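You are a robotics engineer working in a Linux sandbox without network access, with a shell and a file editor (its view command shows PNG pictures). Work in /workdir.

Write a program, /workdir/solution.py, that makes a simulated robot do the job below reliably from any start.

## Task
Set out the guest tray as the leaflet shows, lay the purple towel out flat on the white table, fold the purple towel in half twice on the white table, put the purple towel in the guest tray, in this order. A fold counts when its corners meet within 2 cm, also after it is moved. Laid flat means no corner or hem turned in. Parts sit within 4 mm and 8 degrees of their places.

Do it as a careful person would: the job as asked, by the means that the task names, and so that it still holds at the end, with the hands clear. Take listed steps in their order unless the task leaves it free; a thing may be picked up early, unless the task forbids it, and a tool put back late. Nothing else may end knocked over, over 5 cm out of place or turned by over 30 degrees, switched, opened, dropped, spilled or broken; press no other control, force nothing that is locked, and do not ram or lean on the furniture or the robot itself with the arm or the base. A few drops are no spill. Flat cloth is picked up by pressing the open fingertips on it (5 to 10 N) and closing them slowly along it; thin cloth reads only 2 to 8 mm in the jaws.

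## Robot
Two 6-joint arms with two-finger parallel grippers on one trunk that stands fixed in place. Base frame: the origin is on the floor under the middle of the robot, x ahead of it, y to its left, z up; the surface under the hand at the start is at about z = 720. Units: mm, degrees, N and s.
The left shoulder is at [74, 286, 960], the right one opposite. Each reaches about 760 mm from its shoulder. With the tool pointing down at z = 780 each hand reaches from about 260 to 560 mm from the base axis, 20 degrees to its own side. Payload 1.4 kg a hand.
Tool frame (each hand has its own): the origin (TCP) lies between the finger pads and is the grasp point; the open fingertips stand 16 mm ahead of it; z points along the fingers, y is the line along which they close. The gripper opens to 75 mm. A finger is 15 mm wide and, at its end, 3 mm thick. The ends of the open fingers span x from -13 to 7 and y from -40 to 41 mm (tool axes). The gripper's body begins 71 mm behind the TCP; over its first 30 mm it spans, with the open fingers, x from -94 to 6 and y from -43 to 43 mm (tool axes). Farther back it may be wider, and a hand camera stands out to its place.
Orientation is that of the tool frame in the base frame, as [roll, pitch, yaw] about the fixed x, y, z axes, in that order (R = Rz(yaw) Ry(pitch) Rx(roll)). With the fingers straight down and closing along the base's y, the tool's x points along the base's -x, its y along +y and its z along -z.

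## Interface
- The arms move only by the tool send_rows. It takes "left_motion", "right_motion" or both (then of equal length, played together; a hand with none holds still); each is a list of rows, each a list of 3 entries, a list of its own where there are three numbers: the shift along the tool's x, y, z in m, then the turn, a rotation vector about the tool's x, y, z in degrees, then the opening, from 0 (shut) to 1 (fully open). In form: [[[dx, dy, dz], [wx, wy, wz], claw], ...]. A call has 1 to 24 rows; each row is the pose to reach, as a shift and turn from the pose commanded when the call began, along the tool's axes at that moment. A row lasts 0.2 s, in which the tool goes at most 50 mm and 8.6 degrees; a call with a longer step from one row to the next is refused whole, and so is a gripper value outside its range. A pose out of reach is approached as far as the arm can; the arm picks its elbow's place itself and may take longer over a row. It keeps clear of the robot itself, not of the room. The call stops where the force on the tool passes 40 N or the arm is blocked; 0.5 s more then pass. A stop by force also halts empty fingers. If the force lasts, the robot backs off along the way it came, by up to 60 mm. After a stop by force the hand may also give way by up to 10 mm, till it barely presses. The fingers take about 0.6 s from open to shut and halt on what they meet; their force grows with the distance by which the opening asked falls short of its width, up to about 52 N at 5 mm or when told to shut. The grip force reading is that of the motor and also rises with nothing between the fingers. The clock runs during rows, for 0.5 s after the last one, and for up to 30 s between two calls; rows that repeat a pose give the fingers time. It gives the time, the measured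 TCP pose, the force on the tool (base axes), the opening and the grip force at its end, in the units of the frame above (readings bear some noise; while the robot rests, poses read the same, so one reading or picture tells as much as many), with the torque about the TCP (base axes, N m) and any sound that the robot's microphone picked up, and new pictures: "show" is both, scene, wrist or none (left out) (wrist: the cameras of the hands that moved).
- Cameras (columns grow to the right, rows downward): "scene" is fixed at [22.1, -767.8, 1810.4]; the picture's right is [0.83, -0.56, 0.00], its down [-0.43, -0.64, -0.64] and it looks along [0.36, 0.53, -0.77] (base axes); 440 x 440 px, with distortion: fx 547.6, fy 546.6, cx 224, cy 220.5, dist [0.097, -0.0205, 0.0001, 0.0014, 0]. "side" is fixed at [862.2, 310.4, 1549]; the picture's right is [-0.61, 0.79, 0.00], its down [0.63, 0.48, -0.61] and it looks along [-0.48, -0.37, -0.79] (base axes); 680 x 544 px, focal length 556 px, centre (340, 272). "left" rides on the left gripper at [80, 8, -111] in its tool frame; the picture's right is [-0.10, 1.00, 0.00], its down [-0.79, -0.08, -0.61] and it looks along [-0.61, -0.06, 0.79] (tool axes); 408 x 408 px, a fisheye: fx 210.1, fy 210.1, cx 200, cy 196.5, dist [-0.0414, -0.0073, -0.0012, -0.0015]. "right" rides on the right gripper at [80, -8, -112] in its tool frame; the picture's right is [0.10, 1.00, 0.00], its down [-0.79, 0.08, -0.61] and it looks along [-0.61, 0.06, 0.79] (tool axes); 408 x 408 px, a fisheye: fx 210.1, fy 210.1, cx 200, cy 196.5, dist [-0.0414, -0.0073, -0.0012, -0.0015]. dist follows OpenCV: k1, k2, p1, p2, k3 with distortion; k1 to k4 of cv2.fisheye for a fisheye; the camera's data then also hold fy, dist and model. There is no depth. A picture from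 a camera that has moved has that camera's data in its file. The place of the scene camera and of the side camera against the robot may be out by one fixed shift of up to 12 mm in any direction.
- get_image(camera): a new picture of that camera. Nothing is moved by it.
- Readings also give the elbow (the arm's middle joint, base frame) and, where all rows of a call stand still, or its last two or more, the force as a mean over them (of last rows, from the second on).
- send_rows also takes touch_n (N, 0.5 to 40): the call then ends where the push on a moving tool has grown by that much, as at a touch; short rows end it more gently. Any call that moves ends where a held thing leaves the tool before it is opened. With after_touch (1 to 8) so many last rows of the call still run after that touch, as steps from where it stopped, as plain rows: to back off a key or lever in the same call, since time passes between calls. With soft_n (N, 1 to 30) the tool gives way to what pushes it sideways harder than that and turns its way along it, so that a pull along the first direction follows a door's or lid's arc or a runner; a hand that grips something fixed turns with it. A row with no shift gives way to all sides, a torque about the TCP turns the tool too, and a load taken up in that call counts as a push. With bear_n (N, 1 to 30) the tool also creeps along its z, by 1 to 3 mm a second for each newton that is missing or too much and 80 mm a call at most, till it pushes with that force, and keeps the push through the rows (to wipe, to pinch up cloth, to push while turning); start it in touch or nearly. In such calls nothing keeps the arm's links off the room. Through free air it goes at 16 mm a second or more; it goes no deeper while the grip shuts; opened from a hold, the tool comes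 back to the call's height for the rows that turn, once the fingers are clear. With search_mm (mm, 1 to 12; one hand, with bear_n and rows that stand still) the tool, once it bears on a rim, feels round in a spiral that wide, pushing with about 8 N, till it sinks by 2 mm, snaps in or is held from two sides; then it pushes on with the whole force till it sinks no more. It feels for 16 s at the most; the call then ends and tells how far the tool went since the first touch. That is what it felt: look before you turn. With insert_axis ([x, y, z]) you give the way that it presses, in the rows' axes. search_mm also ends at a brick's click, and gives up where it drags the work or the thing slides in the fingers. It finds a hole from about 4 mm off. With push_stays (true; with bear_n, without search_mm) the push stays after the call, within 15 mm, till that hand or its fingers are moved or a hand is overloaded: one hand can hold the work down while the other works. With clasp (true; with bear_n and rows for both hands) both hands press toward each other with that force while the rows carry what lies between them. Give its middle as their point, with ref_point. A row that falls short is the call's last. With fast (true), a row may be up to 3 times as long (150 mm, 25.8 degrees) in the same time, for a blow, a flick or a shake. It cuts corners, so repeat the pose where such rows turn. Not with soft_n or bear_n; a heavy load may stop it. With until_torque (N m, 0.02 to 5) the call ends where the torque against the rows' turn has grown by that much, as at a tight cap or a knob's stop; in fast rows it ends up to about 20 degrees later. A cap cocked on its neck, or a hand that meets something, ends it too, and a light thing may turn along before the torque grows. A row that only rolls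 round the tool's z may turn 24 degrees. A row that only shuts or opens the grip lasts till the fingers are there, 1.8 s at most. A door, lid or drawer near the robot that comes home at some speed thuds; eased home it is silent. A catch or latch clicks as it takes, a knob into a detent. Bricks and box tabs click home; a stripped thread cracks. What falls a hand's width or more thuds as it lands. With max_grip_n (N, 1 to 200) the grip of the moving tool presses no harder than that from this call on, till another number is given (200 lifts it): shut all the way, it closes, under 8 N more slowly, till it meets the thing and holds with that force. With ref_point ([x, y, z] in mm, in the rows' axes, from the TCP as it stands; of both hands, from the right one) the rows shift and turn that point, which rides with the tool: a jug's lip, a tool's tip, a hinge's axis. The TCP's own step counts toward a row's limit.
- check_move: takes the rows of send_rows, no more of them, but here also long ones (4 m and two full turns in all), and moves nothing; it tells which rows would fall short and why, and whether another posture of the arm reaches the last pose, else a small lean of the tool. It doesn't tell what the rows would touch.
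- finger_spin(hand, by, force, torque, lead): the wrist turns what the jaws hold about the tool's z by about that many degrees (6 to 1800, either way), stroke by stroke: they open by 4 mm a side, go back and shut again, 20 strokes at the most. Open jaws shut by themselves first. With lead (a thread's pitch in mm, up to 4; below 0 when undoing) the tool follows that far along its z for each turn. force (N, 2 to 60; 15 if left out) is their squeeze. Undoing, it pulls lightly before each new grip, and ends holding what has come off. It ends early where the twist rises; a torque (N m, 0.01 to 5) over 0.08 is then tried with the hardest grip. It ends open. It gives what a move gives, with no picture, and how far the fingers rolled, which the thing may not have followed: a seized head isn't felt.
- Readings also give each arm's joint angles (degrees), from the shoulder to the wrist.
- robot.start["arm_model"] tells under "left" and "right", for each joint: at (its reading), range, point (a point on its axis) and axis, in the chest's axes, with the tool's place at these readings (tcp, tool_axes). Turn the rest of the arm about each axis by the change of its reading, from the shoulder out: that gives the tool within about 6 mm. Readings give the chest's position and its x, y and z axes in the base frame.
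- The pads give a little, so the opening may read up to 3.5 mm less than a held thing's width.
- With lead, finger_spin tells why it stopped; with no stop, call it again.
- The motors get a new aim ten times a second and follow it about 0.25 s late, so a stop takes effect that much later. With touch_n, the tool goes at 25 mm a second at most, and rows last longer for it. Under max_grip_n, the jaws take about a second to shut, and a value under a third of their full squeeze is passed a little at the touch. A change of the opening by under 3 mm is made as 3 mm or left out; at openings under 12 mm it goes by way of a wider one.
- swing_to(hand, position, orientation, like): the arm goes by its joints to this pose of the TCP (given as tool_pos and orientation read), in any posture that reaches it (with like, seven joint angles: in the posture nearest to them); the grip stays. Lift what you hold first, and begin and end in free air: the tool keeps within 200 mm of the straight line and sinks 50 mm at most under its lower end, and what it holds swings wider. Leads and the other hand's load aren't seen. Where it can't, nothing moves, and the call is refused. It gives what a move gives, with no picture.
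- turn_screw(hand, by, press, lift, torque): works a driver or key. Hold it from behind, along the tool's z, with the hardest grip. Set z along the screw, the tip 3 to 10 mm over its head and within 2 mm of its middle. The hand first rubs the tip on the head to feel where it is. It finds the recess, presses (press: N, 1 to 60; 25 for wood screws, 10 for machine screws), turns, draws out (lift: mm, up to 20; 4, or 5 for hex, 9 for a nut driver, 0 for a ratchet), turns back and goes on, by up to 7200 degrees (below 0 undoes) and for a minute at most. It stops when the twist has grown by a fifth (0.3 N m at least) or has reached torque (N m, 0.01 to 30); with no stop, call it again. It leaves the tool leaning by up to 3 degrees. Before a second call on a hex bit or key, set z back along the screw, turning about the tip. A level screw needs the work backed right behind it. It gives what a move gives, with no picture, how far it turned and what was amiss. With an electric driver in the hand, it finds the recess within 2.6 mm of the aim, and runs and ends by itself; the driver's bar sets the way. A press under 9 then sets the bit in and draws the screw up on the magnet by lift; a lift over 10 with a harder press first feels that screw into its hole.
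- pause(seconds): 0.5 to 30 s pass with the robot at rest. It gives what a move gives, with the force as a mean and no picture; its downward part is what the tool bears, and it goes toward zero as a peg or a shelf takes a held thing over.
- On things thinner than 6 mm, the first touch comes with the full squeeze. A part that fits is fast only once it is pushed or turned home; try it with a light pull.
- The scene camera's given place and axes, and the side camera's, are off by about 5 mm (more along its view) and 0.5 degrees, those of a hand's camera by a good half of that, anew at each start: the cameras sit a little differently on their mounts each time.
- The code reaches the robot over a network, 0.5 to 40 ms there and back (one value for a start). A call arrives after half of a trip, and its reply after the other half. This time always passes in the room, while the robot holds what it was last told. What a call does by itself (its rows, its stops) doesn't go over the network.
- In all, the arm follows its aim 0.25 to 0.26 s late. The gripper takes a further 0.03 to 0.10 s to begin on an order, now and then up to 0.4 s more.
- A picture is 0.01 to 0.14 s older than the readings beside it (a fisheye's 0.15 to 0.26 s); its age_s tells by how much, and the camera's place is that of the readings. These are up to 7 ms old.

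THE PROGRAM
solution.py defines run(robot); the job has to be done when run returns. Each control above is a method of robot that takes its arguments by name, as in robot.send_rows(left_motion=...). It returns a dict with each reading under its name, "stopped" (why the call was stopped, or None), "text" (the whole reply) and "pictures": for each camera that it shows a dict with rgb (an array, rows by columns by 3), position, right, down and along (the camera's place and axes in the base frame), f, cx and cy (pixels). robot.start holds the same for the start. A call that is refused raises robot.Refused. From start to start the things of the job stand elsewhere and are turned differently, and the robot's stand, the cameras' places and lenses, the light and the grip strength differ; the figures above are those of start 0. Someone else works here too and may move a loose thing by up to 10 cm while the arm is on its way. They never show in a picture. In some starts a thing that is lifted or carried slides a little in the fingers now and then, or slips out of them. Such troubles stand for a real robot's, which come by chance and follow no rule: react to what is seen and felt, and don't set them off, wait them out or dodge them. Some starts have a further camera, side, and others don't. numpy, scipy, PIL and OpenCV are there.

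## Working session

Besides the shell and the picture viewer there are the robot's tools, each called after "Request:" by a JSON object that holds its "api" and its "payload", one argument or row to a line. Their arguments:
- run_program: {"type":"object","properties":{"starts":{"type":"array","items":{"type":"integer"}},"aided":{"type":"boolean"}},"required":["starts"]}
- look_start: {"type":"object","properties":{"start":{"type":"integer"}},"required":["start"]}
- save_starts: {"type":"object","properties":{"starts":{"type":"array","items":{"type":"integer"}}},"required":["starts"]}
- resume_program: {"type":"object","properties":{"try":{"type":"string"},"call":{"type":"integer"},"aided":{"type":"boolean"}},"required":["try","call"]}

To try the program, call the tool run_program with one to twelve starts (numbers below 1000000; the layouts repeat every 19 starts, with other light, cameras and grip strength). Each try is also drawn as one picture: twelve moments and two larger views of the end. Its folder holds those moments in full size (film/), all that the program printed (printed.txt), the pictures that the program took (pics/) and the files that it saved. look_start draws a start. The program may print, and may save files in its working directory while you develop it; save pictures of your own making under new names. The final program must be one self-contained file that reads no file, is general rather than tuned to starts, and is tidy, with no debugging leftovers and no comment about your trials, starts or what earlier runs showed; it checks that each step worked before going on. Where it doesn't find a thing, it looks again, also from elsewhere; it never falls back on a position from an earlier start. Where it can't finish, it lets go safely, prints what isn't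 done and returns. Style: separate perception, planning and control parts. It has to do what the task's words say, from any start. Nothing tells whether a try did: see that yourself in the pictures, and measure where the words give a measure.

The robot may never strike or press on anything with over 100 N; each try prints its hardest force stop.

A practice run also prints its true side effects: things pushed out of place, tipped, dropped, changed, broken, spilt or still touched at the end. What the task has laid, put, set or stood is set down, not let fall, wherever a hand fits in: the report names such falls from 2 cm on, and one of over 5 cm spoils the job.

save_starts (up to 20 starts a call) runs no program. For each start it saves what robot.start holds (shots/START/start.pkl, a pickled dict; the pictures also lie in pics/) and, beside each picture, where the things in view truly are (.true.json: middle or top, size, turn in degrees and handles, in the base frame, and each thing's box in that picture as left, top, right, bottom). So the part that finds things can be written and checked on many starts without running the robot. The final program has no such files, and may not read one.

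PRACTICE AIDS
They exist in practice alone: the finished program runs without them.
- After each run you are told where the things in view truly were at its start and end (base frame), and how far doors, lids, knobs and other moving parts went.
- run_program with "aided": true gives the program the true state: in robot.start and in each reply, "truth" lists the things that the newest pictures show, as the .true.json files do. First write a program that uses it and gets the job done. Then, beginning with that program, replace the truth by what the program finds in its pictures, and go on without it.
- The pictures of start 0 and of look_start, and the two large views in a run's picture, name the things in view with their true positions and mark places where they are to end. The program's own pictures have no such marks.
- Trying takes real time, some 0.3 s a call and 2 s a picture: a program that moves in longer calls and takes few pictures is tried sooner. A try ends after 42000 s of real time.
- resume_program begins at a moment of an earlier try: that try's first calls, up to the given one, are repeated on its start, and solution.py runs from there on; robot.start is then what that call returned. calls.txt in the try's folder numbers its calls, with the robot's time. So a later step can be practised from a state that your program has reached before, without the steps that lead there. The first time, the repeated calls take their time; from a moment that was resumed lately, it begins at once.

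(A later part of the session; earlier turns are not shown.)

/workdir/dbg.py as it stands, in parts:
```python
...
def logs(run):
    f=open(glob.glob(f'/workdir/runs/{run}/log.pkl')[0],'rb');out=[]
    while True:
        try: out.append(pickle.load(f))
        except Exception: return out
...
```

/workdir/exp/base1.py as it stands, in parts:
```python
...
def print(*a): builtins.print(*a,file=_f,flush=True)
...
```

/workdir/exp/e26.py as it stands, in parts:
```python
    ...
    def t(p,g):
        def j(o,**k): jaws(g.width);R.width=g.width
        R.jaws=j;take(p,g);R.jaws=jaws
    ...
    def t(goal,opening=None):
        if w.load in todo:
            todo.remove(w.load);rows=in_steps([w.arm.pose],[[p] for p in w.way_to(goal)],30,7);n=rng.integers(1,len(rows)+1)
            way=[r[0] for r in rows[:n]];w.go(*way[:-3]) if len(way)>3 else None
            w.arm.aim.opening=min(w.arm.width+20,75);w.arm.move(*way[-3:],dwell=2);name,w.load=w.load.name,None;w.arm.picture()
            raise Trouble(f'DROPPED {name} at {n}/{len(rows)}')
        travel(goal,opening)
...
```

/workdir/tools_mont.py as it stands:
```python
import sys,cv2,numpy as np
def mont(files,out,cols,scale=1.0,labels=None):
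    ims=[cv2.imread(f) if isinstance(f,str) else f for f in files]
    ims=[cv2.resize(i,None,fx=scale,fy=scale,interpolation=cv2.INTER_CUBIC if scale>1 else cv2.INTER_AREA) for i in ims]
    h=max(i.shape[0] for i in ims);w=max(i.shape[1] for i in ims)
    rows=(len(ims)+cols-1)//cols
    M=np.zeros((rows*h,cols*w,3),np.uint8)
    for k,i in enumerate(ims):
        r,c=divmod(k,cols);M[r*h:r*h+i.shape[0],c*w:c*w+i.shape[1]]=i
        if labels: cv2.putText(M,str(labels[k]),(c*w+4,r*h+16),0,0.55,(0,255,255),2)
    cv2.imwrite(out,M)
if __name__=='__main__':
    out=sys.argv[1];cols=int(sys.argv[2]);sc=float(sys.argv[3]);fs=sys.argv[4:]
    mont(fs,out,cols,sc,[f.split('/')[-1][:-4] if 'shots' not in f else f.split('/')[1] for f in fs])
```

```bash
cd /workdir && cat src/m_towel.py exp/e22.py
```

```text
# =============================================================================
# The job: the towel
# =============================================================================

PINCH_PRESS = 8.0
PULL_PRESS = 5.0
TOUCH_PRESS = 2.0
LEAST_CLOTH = {1: 1.5, 2: 5.0, 4: 14.5}


class TowelWork:
    def __init__(self, body, scene):
        self.body, self.scene = body, scene
        self.left, self.right = body.left, body.right
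        self.place = Workplace(scene.board)

    def park_right(self):
        arm = self.right
        arm.move(in_reach(arm.model, at_height(arm.pose.p, max(arm.pose.p[2], 870)), arm.pose.yaw - 180),
                 in_reach(arm.model, (330, self.place.board_side - 190, 920), 50.0))

    def park_right_far(self):
        self.right.move(in_reach(self.right.model, (200, -560, 950), -40.0))

    def survey(self, layers, xs):
        """The towel's outline, seen by the left hand from above these x; once more from higher up if need be."""
        arm, views = self.left, []
        for z, sideways in ((930, 0), (990, 50), (990, -50)):
            for x in sorted(xs, key=lambda x: abs(x - arm.pose.p[0])):
                y = self.place.middle + (30 if layers < 2 else 0) + sideways
                arm.move(in_reach(arm.model, (x, y, z), 0.0), opening=0, dwell=2)
                views.append(self.scene.look(arm))
            towel = find_towel(ClothSight(*views), TABLE + layers * LAYER, *self.place.bounds)
            if towel is not None:
                trace("survey", towel.corners.astype(int).tolist(), towel.lengths, towel.widths, truth=True)  #dev
                self.sight = ClothSight(*views)
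                return towel
        raise Trouble("the towel isn't found")

    def lay_flat(self):
        for _ in range(8):
            towel = self.survey(1, (340, 520))
            pulls = flattening_pulls(towel, self.place)
            if not pulls:
                return towel
            self.draw(next((pull for pull in pulls if pull.room(self.left.model) > 3), pulls[-1]))
        raise Trouble("the towel doesn't lie flat")

    def turn_doubled(self, towel):
        for _ in range(6):
            pull = next_turn(towel, self.place)
            if pull is None:
                return towel
            self.draw(pull, 2)
            towel = self.survey(2, (350, 480))
        raise Trouble("the towel isn't turned for its second fold")

    def draw(self, pull, layers=1, force=PULL_PRESS, opening=FULL_OPENING):
        arm = self.left
        touch = pull.poses(arm.model, TABLE + 2 * layers)[0]
        arm.move(touch.shifted(UP * 70), touch.shifted(UP * 14), opening=opening)
        self.press({arm: touch}, force)
        z = TABLE + 2 * layers + arm.stand.p[2] - touch.p[2]
        arm.move(*pull.poses(arm.model, z)[1:], stride=20, swing=4, dwell=1)
        trace("drawn", *[(s[0], round(s[1])) for s in (pull.stations[0], pull.stations[-1])], arm.tip, arm.force, "z", round(z))  #dev
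        arm.shift(UP * 6, rows=2, press=0)
        arm.shift(UP * 50)

    def press(self, poses, force):
        """Sets the fingertips down lightly at these poses, and then presses with about this force."""
        self.body.move({arm: [pose] for arm, pose in poses.items()}, rows=3, dwell=1, press=TOUCH_PRESS)
        trace("touched", *[(arm.tip, arm.force) for arm in poses])  #dev
        for _ in range(3):
            self.body.move({arm: [at_level(pose, arm.pose.p[2] - 1)] for arm, pose in poses.items()}, rows=2, press=force)
            trace("pressed", *[(arm.tip, arm.force) for arm in poses])  #dev
            if all(abs(arm.force[2] - force) < 2.5 or abs(arm.pose.p[2] - 1 - arm.stand.p[2]) < 1 for arm in poses):
                return

    def pinch(self, arms, shift):
        """Shuts the pressed fingertips slowly, while the hands move by `shift`."""
        goals = {arm: [arm.stand.shifted(at_height(shift, 0))] for arm in arms}
        for _ in range(3):
            rows = max(2, round(max(arm.aim.opening for arm in arms) / 8))
            if not self.body.move(goals, rows=rows, dwell=1, opening=0, press=PINCH_PRESS):
                break
            for arm in arms:
                arm.aim.opening = arm.width
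        trace("pinched", *[(arm.tip, arm.force, arm.width) for arm in arms])  #dev
        self.body.shift(arms, UP * 4, rows=2, opening=0, press=0)

    def take_edge(self, fold):
        for end in reversed(fold.ends):
            pose = fold.pinch_pose(end)
            end.arm.move(pose.shifted(UP * 90), pose.shifted(UP * 30), opening=fold.opening, dwell=2)
        ends = fold.ends
        for _ in range(3):
            for end in ends:
                lines = ClothSight(end.arm.picture()).corner(end.corner, -fold.way, fold.side(end), fold.top, 22.0, fold.hems)
                trace("corner", end.corner, lines and lines[0].meet(lines[1]), truth=True)  #dev
                if lines is not None:
                    end.corner = lines[0].meet(lines[1])
            poses = {end.arm: fold.pinch_pose(end) for end in ends}
            self.body.move({arm: [pose.shifted(UP * 10)] for arm, pose in poses.items()}, rows=2)
            self.body.settle({arm: pose.shifted(UP * 10) for arm, pose in poses.items()}, tolerance=2.0, tries=1)
            self.press(poses, PINCH_PRESS)
            for arm in poses:
                if fold.layers == 1 and arm.force[2] > 4:
                    trace("touch", arm.side, round(arm.tip[2], 1), arm.force)  #dev
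                    arm.learn_touch(TABLE + 1)
            self.pinch(list(poses), fold.way * fold.opening / 4)
            ends = [end for end in ends if end.arm.width < LEAST_CLOTH[fold.layers]]
            if not ends or _ == 2:
                return
            self.body.shift([end.arm for end in ends], UP * -3, rows=2, press=PULL_PRESS)
            self.spread({end.arm: poses[end.arm] for end in ends}, fold.opening)
        raise Trouble("the towel's edge isn't in the fingers")

    def spread(self, poses, opening):
        """Undoes a pinch: the fingers open while they press, back to where they stood, and rise."""
        self.body.move({arm: [at_level(pose, arm.stand.p[2])] for arm, pose in poses.items()}, rows=7, dwell=1, opening=opening)
        trace("spread", *[(arm.tip, arm.force) for arm in poses])  #dev
        self.body.shift(list(poses), UP * 7, rows=2, press=0)
        self.body.move({arm: [pose.shifted(UP * 32)] for arm, pose in poses.items()}, dwell=2)

    def find_goals(self, fold, reach):
        sights = {}
        for end in fold.ends:
            sights[end] = ClothSight(end.arm.picture())
            lines = sights[end].corner(end.goal, fold.way, fold.side(end), fold.top, reach, fold.hems)
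            trace("goal", end.goal, lines and lines[0].meet(lines[1]), truth=end is fold.ends[-1])  #dev
            if lines is not None:
                end.goal = lines[0].meet(lines[1])
        fold.square_to_goals()
        return sights

    def shortfall(self, fold, end, sight):
        """By how much the edge would stay short of its goal if it were laid down now."""
        ahead = (end.goal - end.arm.tip[:2]) @ fold.way
        inside = end.goal - fold.side(end) * 45
        loop = sight.edge(inside - fold.way * fold.length / 2, -fold.way, 60.0, fold.top + 3 * fold.layers, 30.0)
        by_loop = loop and 2 * (-loop.beyond(inside) - fold.length / 2 + 4)
        expected = 2 * STRIPE_PITCH + (0.8 * by_loop if loop else 15)
        stripe = fold.layers == 1 and sight.stripe(inside - fold.way * expected, fold.way, 60.0, fold.top + 6, 24.0) or None
        by_stripe = stripe and stripe.beyond(inside) - 2 * STRIPE_PITCH
        trace("short", end.arm.side, "loop", by_loop and round(by_loop, 1), "stripe", by_stripe and round(by_stripe, 1), "tip", round(ahead), round((end.goal - end.arm.tip[:2]) @ fold.side(end)), round(end.arm.tip[2]), "w", end.arm.width)  #dev
        if stripe is None:
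            return ahead - end.hover
        return (1 - end.trust) * (ahead - end.hover) + end.trust * (by_stripe - TUNE["stripe", end.flank])

    def fold(self, fold):
        self.take_edge(fold)
        self.body.move(fold.raised(), stride=24, swing=6, dwell=2)
        self.find_goals(fold, 45.0)
        self.body.move({end.arm: fold.arc(end) for end in fold.ends}, stride=22, swing=6, dwell=2)
        for reach in (26.0, 14.0, 14.0):
            sights = self.find_goals(fold, reach)
            missing = {end: self.shortfall(fold, end, sights[end]) for end in fold.ends}
            short = {end: (end.goal - end.arm.tip[:2]) @ fold.way - np.clip(missing[end], -8, 20) for end in fold.ends}
            if max(missing.values()) < 8 or fold.layers == 2:
                break
            self.body.move({end.arm: [fold.pose(end, short[end] + max(3.0, -missing[end]), fold.hover)] for end in fold.ends}, rows=2, dwell=1)
        if fold.layers == 2:
            short = {end: TUNE["tip", end.flank] + TUNE["on", 2] for end in fold.ends}
        self.body.move({end.arm: [fold.pose(end, short[end] - TUNE["on", fold.layers], TUNE["low", fold.layers])] for end in fold.ends}, rows=3, dwell=2)
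        sights = self.find_goals(fold, 12.0)  #dev
        [self.shortfall(fold, end, sights[end]) for end in fold.ends]  #dev
        self.unroll([end.arm for end in fold.ends], fold.way)

    def unroll(self, arms, way):
        """Opens the fingers with the trailing one at rest, then lets that one sweep the tuck open."""
        self.body.move({arm: [arm.pose.shifted(at_height(way * TUNE["sweep"][0], 4))] for arm in arms}, rows=4, dwell=1, opening=44)
        self.body.move({arm: [arm.pose.shifted(at_height(way * TUNE["sweep"][1], 22)), arm.pose.shifted(at_height(way * TUNE["sweep"][1], 110))]
                        for arm in arms}, stride=20)

    def fold_once(self, towel):
        self.fold(Fold(towel, 1, self.place, self.left, self.right))
        self.park_right()
        return self.survey(2, (430,))

    def fold_again(self, towel):
        self.last = Fold(towel, 2, self.place, self.left, self.right)
        self.fold(self.last)
        self.park_right()
        return self.survey(4, (410,))

    def carry(self, towel):
        arm = self.left
        self.park_right_far()
        carry = Carry(towel, self.scene.tray, arm.model)
        pose = carry.pinch_pose()
        arm.move(pose.shifted(UP * 100), pose.shifted(UP * 25), opening=FULL_OPENING, dwell=1)
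        self.take_stack(pose, -towel.left)
        self.lay_stack(carry, carry.way_over(arm.pose, -towel.left))
        return carry

    def take_stack(self, pose, to_hems):
        arm = self.left
        for _ in range(3):
            arm.settle(pose.shifted(UP * 25), tolerance=2.0, tries=1)
            self.press({arm: pose}, PINCH_PRESS)
            self.pinch([arm], to_hems * TUNE["still"])
            if arm.width > LEAST_CLOTH[4] or _ == 2:
                break
            arm.shift(UP * -3, rows=2, press=PULL_PRESS)
            self.spread({arm: pose}, FULL_OPENING)
        arm.picture()  #dev
        trace("held", arm.tip, arm.width, truth=True)  #dev

    def lay_stack(self, carry, way_over):
        arm = self.left
        arm.move(*way_over, stride=26, swing=6, dwell=2)
        self.scene.look(arm)
        trace("over", arm.tip, arm.width, truth=True)  #dev
        arm.move(*carry.way_down(), stride=16, swing=5, dwell=1)
        arm.picture()  #dev
        trace("down", arm.tip, arm.width, arm.force, truth=True)  #dev
        self.press({arm: carry.pose(0, 0)}, PULL_PRESS)
        self.spread({arm: carry.pose(-TUNE["still"], 0)}, FULL_OPENING)
#      still tail across drag aside
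VAR=[(34,20,0,150,0),(34,20,0,170,0),(34,20,0,160,25),(34,30,-6,160,0),(0,30,0,160,0),(34,10,0,160,25)]
I={0:0,2:1,3:2,4:3,5:4,6:5,7:1,8:2,9:3,10:0,13:4,16:5}.get(START%19,0);v=VAR[I]
TUNE={("on",1):14,("on",2):12,("low",1):14,("low",2):14,"sweep":(22,15),('bite',1):30,('bite',2):44,('outside',1):18,('outside',2):18,**dict(zip(('still','tail','across','drag','aside'),v)),('stripe',1):7,('stripe',-1):3,'per lean':.35,
 ('right',1):(12,30,21,55,.4),('left',1):(0,20,-1,43,.85),('right',2):(25,26,-13,0,0),('left',2):(-20,26,-7,0,0),
 ('back',1,1):0,('back',1,-1):0,('back',2,-1):5,('back',2,1):1,('tip',-1):43,('tip',1):41,('tilt',1):0,('tilt',2):5}
def fake_towel(rec,w,scene):
        C=[np.array(rec.truth['purple towel']['own_corners'])[:,:2]];p=w.place
        def rect(c,hx,hy,h=0,hems=(True,False)): return Outline([np.array(c)+turned(vec(a*hx,b*hy),h) for a,b in((1,-1),(1,1),(-1,1),(-1,-1))],1,hems)
        seq=[Outline(C[0],1,(True,False)),rect((p.near+205,p.middle),205,135),rect((394,p.middle),102,135),rect((432,p.middle+90),102,135,-43),rect(p.turned,135,102,4,(False,True))]+[rect((392,p.turned[1]),68,102,0,(False,True))]*5
        if C[0][:2,0].mean()<p.far-30: seq.insert(1,rect((p.far-120,p.middle),120,135))
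        globals()['find_towel']=lambda *a:seq.pop(0)
        ClothSight.corner=ClothSight.edge=ClothSight.stripe=lambda *a,**k:None;scene.look=lambda a:a.picture()
def experiment(robot):
    rec,body,scene,L,R=begin(robot)
    w=TowelWork(body,scene)
    if rec.fake: fake_towel(rec,w,scene)
    say('variant',(-1,*v),'yb',w.place.board_side)
    w.park_right()
    t=w.lay_flat();rec.towel('FLAT')
    t=w.fold_once(t);rec.towel('FOLD1')
    t=w.turn_doubled(t);rec.towel('TURNED')
    t=w.fold_again(t);rec.towel('FOLD2');rec.state(body,scene)
    c=w.carry(t);L.picture();rec.towel('END')
    for k in range(2):
        TUNE['drag'],TUNE['aside']=((160,25),(145,0),(175,10))[(START+k)%3];say('again',TUNE['drag'],TUNE['aside'])
        w.take_stack(c.pose(-TUNE['still'],0),-c.way);w.lay_stack(c,[L.pose.shifted(UP*20),c.pose(80,114),c.pose(TUNE['drag']+12,200)]);L.picture();rec.towel('END')
    L.move(c.pose(30,150),dwell=2);L.picture()
```

```bash
cd /workdir && cat src/i_towel_plan.py src/f_towel.py
```

```text
# =============================================================================
# Planning: the towel
# =============================================================================

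AHEAD, LEFT = vec(1.0, 0.0), vec(0.0, 1.0)


def turned(way, degrees):
    return turn([0, 0, degrees])[:2, :2] @ way


class Workplace:
    """Where the towel is worked on: left of the board, clear of the robot, in reach of both hands."""

    def __init__(self, board):
        self.board_side = board.p[1] + BOARD_HALF[1]
        self.right = float(np.clip(20.0, self.board_side + 45, self.board_side + 100))
        self.middle = self.right + TOWEL_WIDTH / 2
        self.near = max(240.0, board.p[0] - BOARD_HALF[0] - 10)
        self.far = 682.0
        self.fold_lines = {1: 292.0, 2: 312.0}
        self.turned = vec(428.0, self.middle - 20)
        self.bounds = vec(130.0, self.board_side - 120), vec(800.0, self.board_side + 520)


class Pull:
    """Fingertips pressed on the cloth draw it along. They begin at `start`, and each leg adds stations."""

    def __init__(self, start, yaw):
        self.stations = [(start, yaw)]

    def by(self, shift, swing=0.0):
        start, yaw = self.stations[-1]
        count = math.ceil(max(norm(shift) / 45, abs(swing) / 12))
        self.stations += [(start + shift * k / count, yaw + swing * k / count) for k in range(1, count + 1)]
        return self

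    def around(self, lever, swing):
        """Swings about the point that lies `lever` from the fingers."""
        start, yaw = self.stations[-1]
        for angle in np.linspace(0, swing, math.ceil(abs(swing) / 12) + 1)[1:]:
            self.stations.append((start + lever - turned(lever, angle), yaw + angle))
        return self

    def poses(self, model, z):
        poses = []
        for place, yaw in self.stations:
            clear_of_body = min(0.0, (place[0] - 295) * 0.3) * max(0.0, math.cos(math.radians(yaw)))
            poses.append(tips_level_at(model, at_height(place, z), yaw, clear_of_body))
        return poses

    def room(self, model):
        return min(model.room(pose) for pose in self.poses(model, TABLE))


def flattening_pulls(towel, place):
    """Pulls that take the towel further toward lying flat in its place, the best first; none once it does."""
    far, near = (towel.far_right + towel.far_left) / 2, (towel.near_right + towel.near_left) / 2
    far_way = -left_of(unit(towel.far_left - towel.far_right))
    near_way = -left_of(unit(towel.near_left - towel.near_right))
    slack = TOWEL_LENGTH - towel.lengths
    misplaced = (min(towel.near_right[0], towel.near_left[0]) < 218 or towel.near_right[0] > place.near + 75
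                 or abs(heading(near_way)) > 14 or not -30 < near[1] - place.middle < 45)
    if slack.max() < 14 and not misplaced:
        return []
    room_ahead = place.far - far[0]
    if slack.min() > 40 or misplaced:
        ends = [(far - far_way * 22, far_way, vec(place.far - 22, place.middle + 10)),
                (near + near_way * 22, near_way, vec(place.near + 10, place.middle))]
        return [Pull(start, heading(way)).by(end - start, -heading(way)) for start, way, end in ends[0 if room_ahead > 30 else 1:]]
    ends = [(near + near_way * 22, -towel.ahead), (far - far_way * 22, towel.ahead)]
    side = towel.left * (1 if slack[1] > slack[0] else -1)
    return [Pull(start + side * aside, heading(towel.ahead)).by(way * (slack.max() + 25))
            for aside in (80, 40) for start, way in (ends if near[0] - place.near > room_ahead else ends[::-1])]


def tow(towel, swing, target):
    """The pull that turns the towel by `swing` and takes its middle nearest to the target.

    Drawn by one edge, the cloth follows like a trailer: it stays flat, and turns about a point beyond its middle.
    """
    choices = []
    for way, half in zip((towel.ahead, towel.left, -towel.ahead, -towel.left), np.tile(towel.half, 2)):
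        hitch = half - 30
        pivot = 0.32 * norm(towel.half) ** 2 / hitch
        rest = target - towel.middle - pivot * (turned(way, swing) - way)
        drawn = way * np.clip(rest @ way, 0, 140)
        yaw = wrap(heading(way) + swing / 2 + 20, 180) - 20 - swing / 2
        choices.append((norm(rest - drawn), Pull(towel.middle + way * hitch, yaw).by(drawn).around(-way * (hitch + pivot), swing)))
    return min(choices, key=lambda choice: choice[0])[1]


def next_turn(towel, place):
    """The pull that takes the doubled towel further toward lying with its hems on the right; None once it does."""
    across_stripes = towel.ahead if towel.hems[0] else towel.left
    swing = -45 - wrap(heading(across_stripes) + 45, 180)
    if abs(swing) > 65:
        return tow(towel, swing / 2, towel.middle + vec(38 if swing < 0 else -5, 90))
    off = towel.middle - place.turned
    if abs(swing) < 14 and min(towel.near_left[0], towel.near_right[0]) > 262 and off[0] < 50 and abs(off[1]) < 38:
        return None
    return tow(towel, swing, place.turned)


def tilted(pose, way, degrees):
    """Turned about its fingertips so that the finger toward `way` stands higher."""
    tips, rotation = pose.outward(UP * FINGERTIP), turn(vec(way[1], -way[0], 0) * degrees)
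    return Pose(tips + rotation @ (pose.p - tips), rotation @ pose.R)


class End:
    """One end of the edge that a fold takes over, with the corner that it has to meet."""

    def __init__(self, arm, corner, flank, lean, inset, drift, hover, trust):
        self.arm, self.corner, self.flank, self.lean, self.inset, self.drift = arm, corner, flank, lean, inset, drift
        self.hover, self.trust = hover, trust
        self.goal = None


class Fold:
    """The near edge is pinched near both its ends, lifted, and laid over onto the far edge.

    One finger stands on the table and one on the cloth, `bite` from the edge. The tuck between them
    unrolls the way the edge is carried.
    """

    def __init__(self, towel, layers, place, left, right):
        self.layers, self.hems, self.way = layers, towel.hems, towel.ahead
        self.length = TOWEL_LENGTH if layers == 1 else TOWEL_WIDTH
        self.bite = TUNE["bite", layers]
        self.opening = self.bite + TUNE["outside", layers]
        self.top = TABLE + layers * LAYER
        self.free = self.length / 2 - self.bite
        self.hover = 58.0 if layers == 1 else 48.0
        self.ends = [End(right, towel.near_right, -1, *TUNE["right", layers]), End(left, towel.near_left, 1, *TUNE["left", layers])]
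        self.middle = towel.middle + self.way * (place.fold_lines[layers] - towel.middle[0]) / self.way[0]

    def side(self, end):
        return left_of(self.way) * end.flank

    @property
    def yaw(self):
        return heading(self.way) + 90

    def pinch_pose(self, end):
        middle = end.corner + self.way * (self.bite - self.opening / 2) - self.side(end) * end.inset
        level = tips_level_at(end.arm.model, at_height(middle, TABLE + self.layers), self.yaw, end.lean)
        return tilted(level, self.way, TUNE["tilt", self.layers])

    def raised(self):
        """Poses that lift the edge and draw the rest of the cloth till its middle is near the fold's line."""
        span = norm(self.ends[0].arm.tip[:2] - self.ends[-1].arm.tip[:2]) + sum(end.inset for end in self.ends)
        poses = {}
        for end in self.ends:
            place = self.middle - self.way * 38 + self.side(end) * (span / 2 - end.inset)
            end.goal = place + self.way * (self.length / 2 + 38) + self.side(end) * end.inset
            high = tips_at(end.arm.model, at_height(place, TABLE + 1.42 * self.free - 19), self.yaw, end.lean)
            poses[end.arm] = [end.arm.pose.shifted(UP * 30), high]
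        return poses

    def square_to_goals(self):
        self.way = left_of(unit(self.ends[0].goal - self.ends[1].goal))

    def pose(self, end, short, height):
        place = end.goal - self.way * short - self.side(end) * end.inset + left_of(self.way) * end.drift
        pose = tips_at(end.arm.model, at_height(place, self.top + height), self.yaw, end.lean)
        if self.layers == 1 and end.flank < 0:
            return pose.shifted(at_height(left_of(self.way) * TUNE["per lean"] * (lean_of(pose) - 21), 0))
        return pose

    def arc(self, end):
        """Keeps the lifted cloth just slack enough that the fold doesn't roll beyond the middle."""
        heights = np.linspace(self.free, self.hover, 4)
        return [self.pose(end, height + self.bite + spare + TUNE['back', self.layers, end.flank], height) for height, spare in zip(heights, (22, 4, -8, -17))]


class Carry:
    """The folded towel is pinched from above near its closed end, hung from there, and laid into the bay.

    It is lifted toward its hems and set down away from them, so that the loose ends always trail.
    """

    LIFT = 190.0

    def __init__(self, towel, tray, model):
        self.model, self.towel = model, towel
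        from_end = TUNE["tail"] + FULL_OPENING / 2
        self.grip = (towel.far_left + towel.near_left) / 2 - towel.left * from_end + towel.ahead * TUNE["across"]
        self.way, self.yaw = tray.R[:2, 0], tray.yaw - 90
        self.rest = tray.outward(at_height(BAY + vec(TOWEL_LENGTH / 4 - from_end - TUNE["still"] + 12, 8 - TUNE["across"]), TRAY_FLOOR + 11))
        self.lean = lean_of(tips_level_at(model, self.rest + at_height(self.way * TUNE["still"], 0), self.yaw))

    def pinch_pose(self):
        return tips_level_at(self.model, at_height(self.grip, TABLE + 11), heading(self.towel.ahead), min(self.lean, 25.0))

    def pose(self, short, height):
        aside = left_of(self.way) * TUNE["aside"] * max(short, 0) / TUNE["drag"]
        return tips_at(self.model, self.rest + at_height(-self.way * short - aside, height), self.yaw, self.lean)

    def way_over(self, start, to_hems):
        lifts = [start.shifted(at_height(to_hems * along * TUNE["drag"], up * self.LIFT))
                 for along, up in ((0.0, 0.1), (0.5, 0.6), (0.8, 1.1))]
        return lifts + [self.pose(TUNE["drag"] + 12, 1.05 * self.LIFT)]

    def way_down(self):
        return [self.pose(along * TUNE["drag"], up * self.LIFT) for along, up in ((1.0, 0.8), (0.62, 0.55), (0.25, 0.27), (0.0, 0.06))]


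def at_level(pose, z):
    return Pose(at_height(pose.p, z), pose.R)


# =============================================================================
# Perception: the towel
# =============================================================================

CLOTH_RIM = 2.5
HEM_BAND = 7.5


def left_of(way):
    return vec(-way[1], way[0])


class Line:
    """A line on the table through `point`; `normal` points off the cloth."""

    def __init__(self, point, normal):
        self.point, self.normal = np.array(point[:2], float), unit(normal)

    def beyond(self, point):
        return float((point[:2] - self.point) @ self.normal)

    def moved(self, distance):
        return Line(self.point + self.normal * distance, self.normal)

    def foot(self, point):
        return point[:2] - self.normal * self.beyond(point)

    def meet(self, other):
        return np.linalg.solve([self.normal, other.normal], [self.normal @ self.point, other.normal @ other.point])


class ClothSight:
    """What a few pictures show of the purple cloth, asked for by places in the world."""

    def __init__(self, *views):
        self.views = views
        self.layers = []
        for view in views:
            purple = np.clip(view.saturation / 0.3 - 0.5, 0, 1) * view.coloured(268, 27, 0.0, 25)
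            self.layers.append(np.dstack([purple, view.unknown()]).astype(np.float32))

    def purple(self, places, z):
        """From 0 to 1 at each place, as the nearest camera that sees it has it; nan where none does."""
        points = np.concatenate([places, np.full(places.shape[:-1] + (1,), z)], axis=-1)
        result, nearest = np.full(places.shape[:-1], np.nan), np.full(places.shape[:-1], np.inf)
        for view, layers in zip(self.views, self.layers):
            values = sample(layers, view.project(points))
            distance = np.linalg.norm(points - view.camera.p, axis=-1)
            better = (values[..., 1] < 0.1) & (distance < nearest)
            result[better], nearest[better] = values[..., 0][better], distance[better]
        return result

    def border(self, middle, normal, length, z, reach=20.0, outermost=False):
        """The line near `middle` where the purple ends toward `normal`; None if it isn't seen."""
        along, offsets = np.arange(-length / 2, length / 2 + 1, 3.0), np.arange(-reach - 10, reach + 4, 0.5)
        side = left_of(normal)
        profiles = self.purple(middle + along[:, None, None] * side + offsets[None, :, None] * normal, z)
        found = []
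        for place, profile in zip(along, profiles):
            ends = [k for k in np.flatnonzero((profile[:-1] > 0.5) & (profile[1:] <= 0.5))
                    if 20 <= k < len(offsets) - 6 and (profile[k - 20:k] > 0.5).all() and (profile[k + 1:k + 6] <= 0.5).all()]
            if ends:
                found.append((place, offsets[ends].max() if outermost else min(offsets[ends], key=abs)))
        if len(found) < 5:
            return None
        places, shifts = np.array(found).T
        weights = (np.abs(shifts - np.median(shifts)) < 4 + 0.1 * length) * 1.0
        design = np.c_[np.ones(len(places)), places]
        for scale in (6.0, 3.0, 2.0, 2.0):
            shift, slope = np.linalg.solve(design.T @ (design * weights[:, None]) + np.diag([1e-6, 150.0]),
                                           design.T @ (weights * shifts))
            weights = 1 / (1 + ((shifts - shift - slope * places) / scale) ** 2) ** 2
        if weights.sum() < 3.5:
            return None
        return Line(middle + normal * (shift + 0.25), normal - slope * side)

    def edge(self, middle, normal, length, z, reach=20.0, hem=False):
        """An outer edge of the cloth. At a hem a white band lies beyond the purple."""
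        line = self.border(middle, normal, length, z, reach, outermost=not hem)
        return line and line.moved(HEM_BAND if hem else -CLOTH_RIM)

    def stripe(self, middle, normal, length, z, reach=28.0):
        near = self.border(middle - normal * STRIPE_WIDTH / 2, normal, length, z, reach)
        far = near and self.border(near.point + near.normal * STRIPE_WIDTH, -near.normal, length, z, 7.0)
        return far and Line((near.point + far.point) / 2, near.normal - far.normal)

    def corner(self, guess, way, side, z, reach, hems):
        """The edges that face `way` and `side` and meet near the guess; None unless both are seen."""
        lines = [Line(guess, way), Line(guess, side)]
        for search in (reach, 8.0):
            for k in (1, 0):
                own, other = lines[k], lines[1 - k]
                middle = own.foot(own.meet(other) - other.normal * 45)
                lines[k] = self.edge(middle, own.normal, 66.0, z, search, hems[k])
                if lines[k] is None:
                    return None
        return lines


class Outline:
    """The towel as it lies: its corners far right, far left, near left and near right, and the area it covers.

    `hems` tells whether the stripes run along its far edge, and whether along its right one.
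    """

    def __init__(self, corners, area, hems):
        self.corners, self.area, self.hems = np.array(corners), area, hems
        self.far_right, self.far_left, self.near_left, self.near_right = self.corners
        self.middle = self.corners.mean(axis=0)
        self.ahead = unit(self.far_right + self.far_left - self.near_left - self.near_right)
        self.left = left_of(self.ahead)
        self.half = vec(self.ahead @ (self.far_right + self.far_left - 2 * self.middle),
                        self.left @ (self.far_left + self.near_left - 2 * self.middle)) / 2
        self.lengths = vec(norm(self.far_right - self.near_right), norm(self.far_left - self.near_left))
        self.widths = vec(norm(self.near_left - self.near_right), norm(self.far_left - self.far_right))


def find_towel(sight, z, near_corner, far_corner):
    """The outline of the largest piece of purple cloth between these bounds; None unless it is seen well."""
    cell = 2.0
    places = np.stack(np.meshgrid(*[np.arange(low, high, cell) for low, high in zip(near_corner, far_corner)],
                                  indexing="ij"), axis=-1)
    purple = sight.purple(places, z)
    cloth = cv2.morphologyEx((purple > 0.5).astype(np.uint8), cv2.MORPH_OPEN, np.ones((3, 3)))
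    cloth = ndimage.binary_fill_holes(cv2.morphologyEx(cloth, cv2.MORPH_CLOSE, np.ones((11, 11)), borderValue=0))
    labels, count = ndimage.label(cloth)
    if count == 0:
        return None
    cloth = labels == 1 + np.argmax(np.bincount(labels.ravel())[1:])
    around = ndimage.binary_dilation(cloth, iterations=3) & ~cloth
    if cloth.sum() * cell ** 2 < 12000 or np.isnan(purple[around]).mean() > 0.25:
        return None
    slopes = np.array(np.gradient(cv2.GaussianBlur(np.nan_to_num(purple, nan=1.0), (0, 0), 1.5)))
    across_stripes = np.sum((slopes[0] + 1j * slopes[1])[ndimage.binary_erosion(cloth, iterations=6)] ** 2)
    grain = np.angle(across_stripes, deg=True) / 2
    ahead, hems = direction(wrap(grain, 90.0)), (abs(grain) < 45, abs(grain) >= 45)
    points, corners = places[cloth], []
    for end, flank in ((1, -1), (1, 1), (-1, 1), (-1, -1)):
        way, side = ahead * end, left_of(ahead) * flank
        rough = points[np.argmax(points @ (way + side))]
        lines = sight.corner(rough, way, side, z, 14.0, hems)
        fine = rough if lines is None else lines[0].meet(lines[1])
        corners.append(fine if norm(fine - rough) < 14 else rough)
    return Outline(corners, cloth.sum() * cell ** 2, hems)
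```

```bash
cd /workdir && cat t45.py; python t45.py 025; python - <<'E'
from dbg import *
L=logs('025_start0')
print([t for t in L[-1][2]['truth'] if 'towel' in t['name']])
E
ls runs | grep 025; cat t47.py t50.py
```

```text
import sys,re,glob,numpy as np
def f(D): return str(np.round(D).astype(int).tolist()).replace(' ','').replace('],[','|').replace('[[','[').replace(']]',']')
rows=[];show=sys.argv[2].split(',') if len(sys.argv)>2 else ['FOLD2','AGAIN','END']
for fn in glob.glob(f'runs/{sys.argv[1]}_start*/out.txt'):
    o=[];M=False;W=[]
    for l in open(fn):
        if l.startswith('variant'): o+=[l[8:].split('yb')[0].replace(' ',''),fn.split('start')[1][:-8].rjust(2)];M=l.startswith('variant (1,')
        if 'CRASH' in l: o.append(l[-70:].strip())
        if ' pinched ' in l: W.append('/'.join(re.findall(r'\] (\S+) \|',l)))
        m=re.search(r'TOWEL (\w+) (\[\[.*?\]\])',l)
        if not m: continue
        C=np.array(eval(m[2]),float);top=re.search(r'top (\d+)',l)[1]
        if m[1]=='FOLD1':
            v=(C[1]-C[0])[:2];v/=np.linalg.norm(v);A=np.array([[v[1],-v[0],0],[v[0],v[1],0],[0,0,1]]).T
            o.append('w'+','.join(W)+' 1:'+f(np.array([C[2]-C[1],C[3]-C[0]])@A));W=[]
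        elif m[1] in show:
            order=[0,3,2,1] if M else [1,2,3,0];D=C[order]-C[order[0]]
            D=np.c_[-D[:,0],-D[:,1],D[:,2]] if m[1]=='END' else np.c_[D[:,1]*(1 if M else -1),D[:,0],D[:,2]]
            H=np.linalg.norm(D[:,None,:2]-D[None,:,:2],axis=2)
            o.append(('w'+','.join(W)+' ')*bool(W)+m[1][0]+f(D[1:])+f'={H.max():.0f}');W=[]
    rows.append(' '.join(o))
print('(u hemward, v outward, z) bottom to top');print(*sorted(rows),sep='\n')
(u hemward, v outward, z) bottom to top
(-1,0,30,0,160,0)  5 w3.8/7.5 1:[5,-6,11|-3,19,11] w8.1/6.4 F[4,-7,6|3,-13,12|2,-11,24]=13 w17.1 E[-10,16,6|-12,10,12|-14,12,22]=19 w18.3 E[-10,15,6|-6,5,12|-3,-2,22]=18 w18.6 E[-12,14,6|-5,4,12|0,-7,22]=24
(-1,0,30,0,160,0) 13 w3.8/6.7 1:[2,-7,5|1,26,11] w8.2/8.4 F[1,-3,5|12,-13,10|12,-12,22]=18 w15.6 E[-21,19,5|-18,16,11|-19,23,20]=30 w16.6 E[-24,22,5|-19,16,12|-17,20,19]=33 w18.0 E[-25,25,4|-20,17,12|-21,20,23]=35
(-1,34,10,0,160,25)  6 w5.5/2.9 1:[-1,-2,8|-5,11,12] w5.7/5.5 F[-3,3,6|6,7,10|11,-12,26]=21 w15.6 E[-16,23,4|-10,29,9|1,4,24]=31 w12.8,11.2,8.6 E[-17,19,0|-7,61,0|1,45,12]=61 w6.6,7.7,3.5 E[-14,24,1|-15,72,0|24,60,13]=74
(-1,34,10,0,160,25) 16 w7.7/3.8 1:[2,-4,16|-1,39,12] w8.1/7.4 F[5,-2,5|12,-11,11|13,-11,23]=17 w16.0 E[6,19,2|14,8,10|16,7,18]=20 w13.1,12.2,9.5 E[-23,37,0|8,25,21|6,27,34]=44 w5.9,6.1,5.8 E[-32,41,0|21,44,10|19,52,27]=55
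(-1,34,20,0,150,0)  0 w7.2/6.1 1:[0,-4,6|-3,9,13] w6.4/7.5 F[-1,-1,6|4,7,11|9,-13,24]=21 w16.8 E[0,9,5|3,13,11|7,-5,22]=18 w16.5 E[-10,16,5|-7,23,10|-2,7,21]=24 w15.9 E[14,17,11|12,27,14|13,11,32]=30
(-1,34,20,0,150,0) 10 w3.9/2.9 1:[-1,-3,6|-7,8,12] w7.5/6.0 F[-2,-1,6|1,4,12|2,-15,29]=19 w17.4 E[3,25,12|0,32,17|2,17,31]=32 w16.9 E[-10,25,3|-9,32,8|-12,24,22]=33 w16.1 E[-3,21,-2|-1,27,3|-10,25,16]=27
(-1,34,20,0,160,25)  3 w4.0/3.7 1:[1,-5,7|-6,14,11] w5.9/4.7,8.7 F[-1,-3,6|-1,-1,12|5,-12,23]=13 w15.5 E[-15,10,7|-12,10,18|-15,-4,25]=18 w15.2 E[-9,8,10|-13,11,20|-14,-2,25]=17 w12.7,8.4,8.7 E[-8,75,1|7,102,23|0,98,26]=102
(-1,34,20,0,160,25)  8 w4.1/6.1 1:[5,-7,5|-6,11,11] w7.5/7.5 F[3,-3,5|6,3,11|13,-15,23]=20 w16.3 E[-9,10,5|-9,17,11|3,-1,18]=22 w16.3 E[-9,10,5|-6,14,11|7,-5,17]=23 w15.3 E[-6,7,4|-2,8,19|10,-9,18]=23
(-1,34,20,0,170,0)  2 w4.1/5.9 1:[10,-7,11|2,26,11] w8.5/7.4 F[10,-4,5|16,-14,11|14,-13,27]=21 w14.4,16.6 E[-3,10,6|-1,8,11|7,4,21]=12 w14.6 E[-6,12,5|-5,15,11|7,5,20]=16 w13.8,11.0,9.8 E[53,53,1|50,60,4|54,52,14]=78
(-1,34,20,0,170,0)  7 w6.6/2.7 1:[0,-1,6|2,31,12] w8.6/6.6 F[0,3,5|9,-3,12|12,-3,21]=13 w15.2 E[-14,16,3|-10,13,12|-13,17,20]=21 w14.4,12.1,8.6 E[-10,18,0|13,10,20|6,29,24]=30 w7.0,4.3,7.4 E[-8,23,0|-35,25,5|21,38,9]=57
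(-1,34,30,-6,160,0)  4 w6.7/6.1 1:[4,-4,4|-7,11,12] w7.8/8.0 F[5,-1,5|5,0,11|12,-14,30]=18 w16.0 E[-6,11,4|-6,13,10|6,-1,17]=18 w16.9 E[-11,17,5|-12,20,10|-1,3,16]=23 w15.4 E[-14,21,3|-13,25,10|-2,9,14]=28
(-1,34,30,-6,160,0)  9 w4.2/2.7 1:[2,-7,5|3,31,12] w8.2/8.6 F[3,-4,6|15,-17,9|11,-11,27]=23 w16.0 E[-5,9,6|7,-9,9|6,1,24]=22 w16.2 E[-6,17,5|8,-9,9|3,0,24]=30 w12.8,8.8,6.3 E[-35,29,-1|20,70,11|5,88,30]=88
[{'name': 'purple towel', 'centre': [390.0, -60.0, 749.0], 'corners': [[303.0, 19.0, 752.0], [297.0, -131.0, 751.0], [483.0, -125.0, 749.0], [481.0, -3.0, 741.0]], 'top_z': 773.0, 'own_corners': [[296.0, -115.0, 769.0], [309.0, -104.0, 737.0], [295.0, -121.0, 748.0], [297.0, -131.0, 751.0]], 'lies_open': 0.25}]
025_start0
025_start10
025_start13
025_start16
025_start2
025_start3
025_start4
025_start5
025_start6
025_start7
025_start8
025_start9
import sys,re,glob,numpy as np
for run in sys.argv[1:]:
  for fn in sorted(glob.glob(f'runs/{run}_start*/out.txt')):
    T=open(fn).read();L=T[T.index('TOWEL FLAT'):T.index('TOWEL FOLD1')+200].split('\n')
    C1=np.array(eval(re.search(r'TOWEL FOLD1 (\[\[.*?\]\])',T)[1]),float);v=(C1[1]-C1[0])[:2];W=np.linalg.norm(v);v/=W
    tr=[np.array(eval(re.search(r'TRUE (\[\[.*?\]\])',l)[1]),float) for l in L if ' goal ' in l and 'TRUE' in l]
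    off=lambda C:(int((C[3]-C[0])[:2]@v),int((C[2]-C[1])[:2]@v))
    sh=[re.search(r'tip (\S+) (\S+) (\S+) w (\S+)',l).groups() for l in L if ' short ' in l and ' tip ' in l][-2:]
    g=[np.array(eval(re.findall(r'\[\d+,-?\d+\]',l)[1 if len(re.findall(r'\[\d+,-?\d+\] ',l+' '))>1 else 0])) for l in L if ' goal ' in l][-2:]
    co=[np.array(eval(re.findall(r'\[\d+,-?\d+\]',l)[1])) for l in L if ' corner ' in l and 'None' not in l][:2]
    pi=[np.array(eval(x)) for x in re.findall(r'(\[\d+,-?\d+,\d+\]) \[',[l for l in L if ' pinched ' in l][-1])]
    C0=np.array(eval(re.search(r'TOWEL FLAT (\[\[.*?\]\])',T)[1]),float);v0=(C0[2]-C0[3])[:2];v0/=np.linalg.norm(v0)
    ins=[int((pi[0][:2]-co[0])@v0),int((co[1]-pi[1][:2])@v0)] if len(co)==2 and len(pi)==2 else None
    print(run,fn.split('start')[1][:-8].rjust(2),re.search(r'variant (.*?) yb (\S+)',T)[1].replace(' ',''),'yb',round(float(re.search(r'yb (\S+)',T)[1])),'inset',ins,'tips',[(s[0],s[1],s[3]) for s in sh],'goalerr',[int((g[0]-C1[0,:2])@v),int((g[1]-C1[1,:2])@v)],'held',off(tr[-1]),'free',off(C1),'W',int(W))
import sys,re,glob,numpy as np
np.set_printoptions(precision=2,suppress=True,linewidth=200)
D=[]
for run in sys.argv[1:]:
  for fn in sorted(glob.glob(f'runs/{run}_start*/out.txt')):
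    T=open(fn).read();L=T[T.index('TOWEL FLAT'):T.index('TOWEL FOLD1')+200].split('\n')
    C1=np.array(eval(re.search(r'TOWEL FOLD1 (\[\[.*?\]\])',T)[1]),float);v=(C1[1]-C1[0])[:2];W=np.linalg.norm(v);v/=W;u=np.array([v[1],-v[0]])
    sh=[list(map(float,re.search(r'tip (\S+) (\S+) (\S+) w (\S+)',l).groups())) for l in L if ' short ' in l and ' tip ' in l][-2:]
    st=[re.search(r'stripe (\S+)',l)[1] for l in L if ' short ' in l and ' tip ' in l][-2:]
    gl=[np.array(eval(re.findall(r'\[\d+,-?\d+\]',l.split('TRUE')[0])[-1])) for l in L if ' goal ' in l]
    co=[np.array(eval(re.findall(r'\[\d+,-?\d+\]',l)[1])) for l in L if ' corner ' in l and 'None' not in l.split('TRUE')[0]][:2]
    pr=[np.array(eval(x)) for x in re.findall(r'(\[\d+,-?\d+,\d+\]) \[',[l for l in L if ' pressed ' in l][0])]
    pi=[np.array(eval(x)) for x in re.findall(r'(\[\d+,-?\d+,\d+\]) \[',[l for l in L if ' pinched ' in l][-1])]
    C0=np.array(eval(re.search(r'TOWEL FLAT (\[\[.*?\]\])',T)[1]),float);v0=(C0[2]-C0[3])[:2];v0/=np.linalg.norm(v0)
    if len(co)<2 or len(pi)<2: continue
    yb=float(re.search(r'yb (\S+)',T)[1])
    ins=[(pi[0][:2]-co[0])@v0,(co[1]-pi[1][:2])@v0];act=[(C1[3]-C1[0])[:2]@v,-(C1[2]-C1[1])[:2]@v];au=[(C1[3]-C1[0])[:2]@u,(C1[2]-C1[1])[:2]@u]
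    D.append([act[0]-(sh[0][1]-ins[0]),act[1]-(sh[1][1]-ins[1]),yb,pr[0][2]-721,pr[1][2]-721,(gl[-2]-gl[2])@v,(gl[-1]-gl[3])@v,sh[0][1]-ins[0]+sh[1][1]-ins[1],sh[0][3],sh[1][3],au[0],au[1],sh[0][0],sh[1][0],*[float(s) if s!='None' else np.nan for s in st],sh[0][2]-720,int(run)*100+int(fn.split('start')[1][:-8])%19])
D=np.array(D);names='lossR lossL yb zR zL shR shL squeeze wR wL uR uL tipR tipL stR stL hR id'.split();c={n:D[:,i] for i,n in enumerate(names)}
ok=(np.abs(c['uL'])<20)&(np.abs(c['uR'])<30);print(len(D),ok.sum())
def reg(y,*xs):
    A=np.c_[np.ones(len(D)),*[c[x] for x in xs]];g=ok&~np.isnan(A).any(1);b=np.linalg.lstsq(A[g],c[y][g],rcond=None)[0];r=c[y][g]-A[g]@b
    print(y,xs,b,'sd',round(np.sqrt((r**2).sum()/(g.sum()-A.shape[1])),1),g.sum())
for xs in ((),('yb',),('zR',),('shR',),('squeeze',),('wR',),('yb','zR'),('yb','zR','squeeze'),('shR','zR','squeeze'),('yb','zR','shR','squeeze','wR')): reg('lossR',*xs)
for xs in ((),('zL',),('squeeze',),('shL',),('wL',),('zL','squeeze')): reg('lossL',*xs)
for xs in ((),('tipR',),('stR',),('zR',),('wR',),('hR',),('tipR','wR'),('stR','zR'),('stR','tipR','zR','wR')): reg('uR',*xs)
for xs in ((),('tipL',),('stL',),('zL',),('stL','zL')): reg('uL',*xs)
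print(D[:,[-1,0,1,2,3,8,10,11,12,14,16]].round(0).astype(int)[ok].T)
E2=[]
for run in sys.argv[1:]:
  for fn in sorted(glob.glob(f'runs/{run}_start*/out.txt')):
    T=open(fn).read();L=T[T.index('TOWEL FLAT'):T.index('TOWEL FOLD1')+200].split('\n')
    i=int(run)*100+int(fn.split('start')[1][:-8])%19
    if i not in c['id']: continue
    S=[l for l in L if ' short ' in l and ' tip ' in l][-4:-2]
    E2.append([float(x) if x!='None' else np.nan for l in S for x in re.search(r'loop (\S+) stripe (\S+) tip (\S+)',l).groups()])
E2=np.array(E2)
for k,n in enumerate('loR saR taR loL saL taL'.split()): c[n]=E2[:,k]
c['onR']=c['taR']-c['tipR'];c['onL']=c['taL']-c['tipL']
print('arc',{n:(round(np.nanmean(c[n][ok]),1),round(np.nanstd(c[n][ok]),1)) for n in 'loR saR taR onR loL saL taL onL'.split()})
for xs in (('onR','saR','zR'),('onR','saR','zR','taR'),('onR','loR','zR','taR'),('onR','loR','saR','zR','taR'),('onR','saR','zR','taR','yb')): reg('uR',*xs)
for xs in (('onL','saL','zL'),('onL','saL','zL','taL'),('onL','loL','zL','taL'),('onL','loL','saL','zL','taL')): reg('uL',*xs)
```

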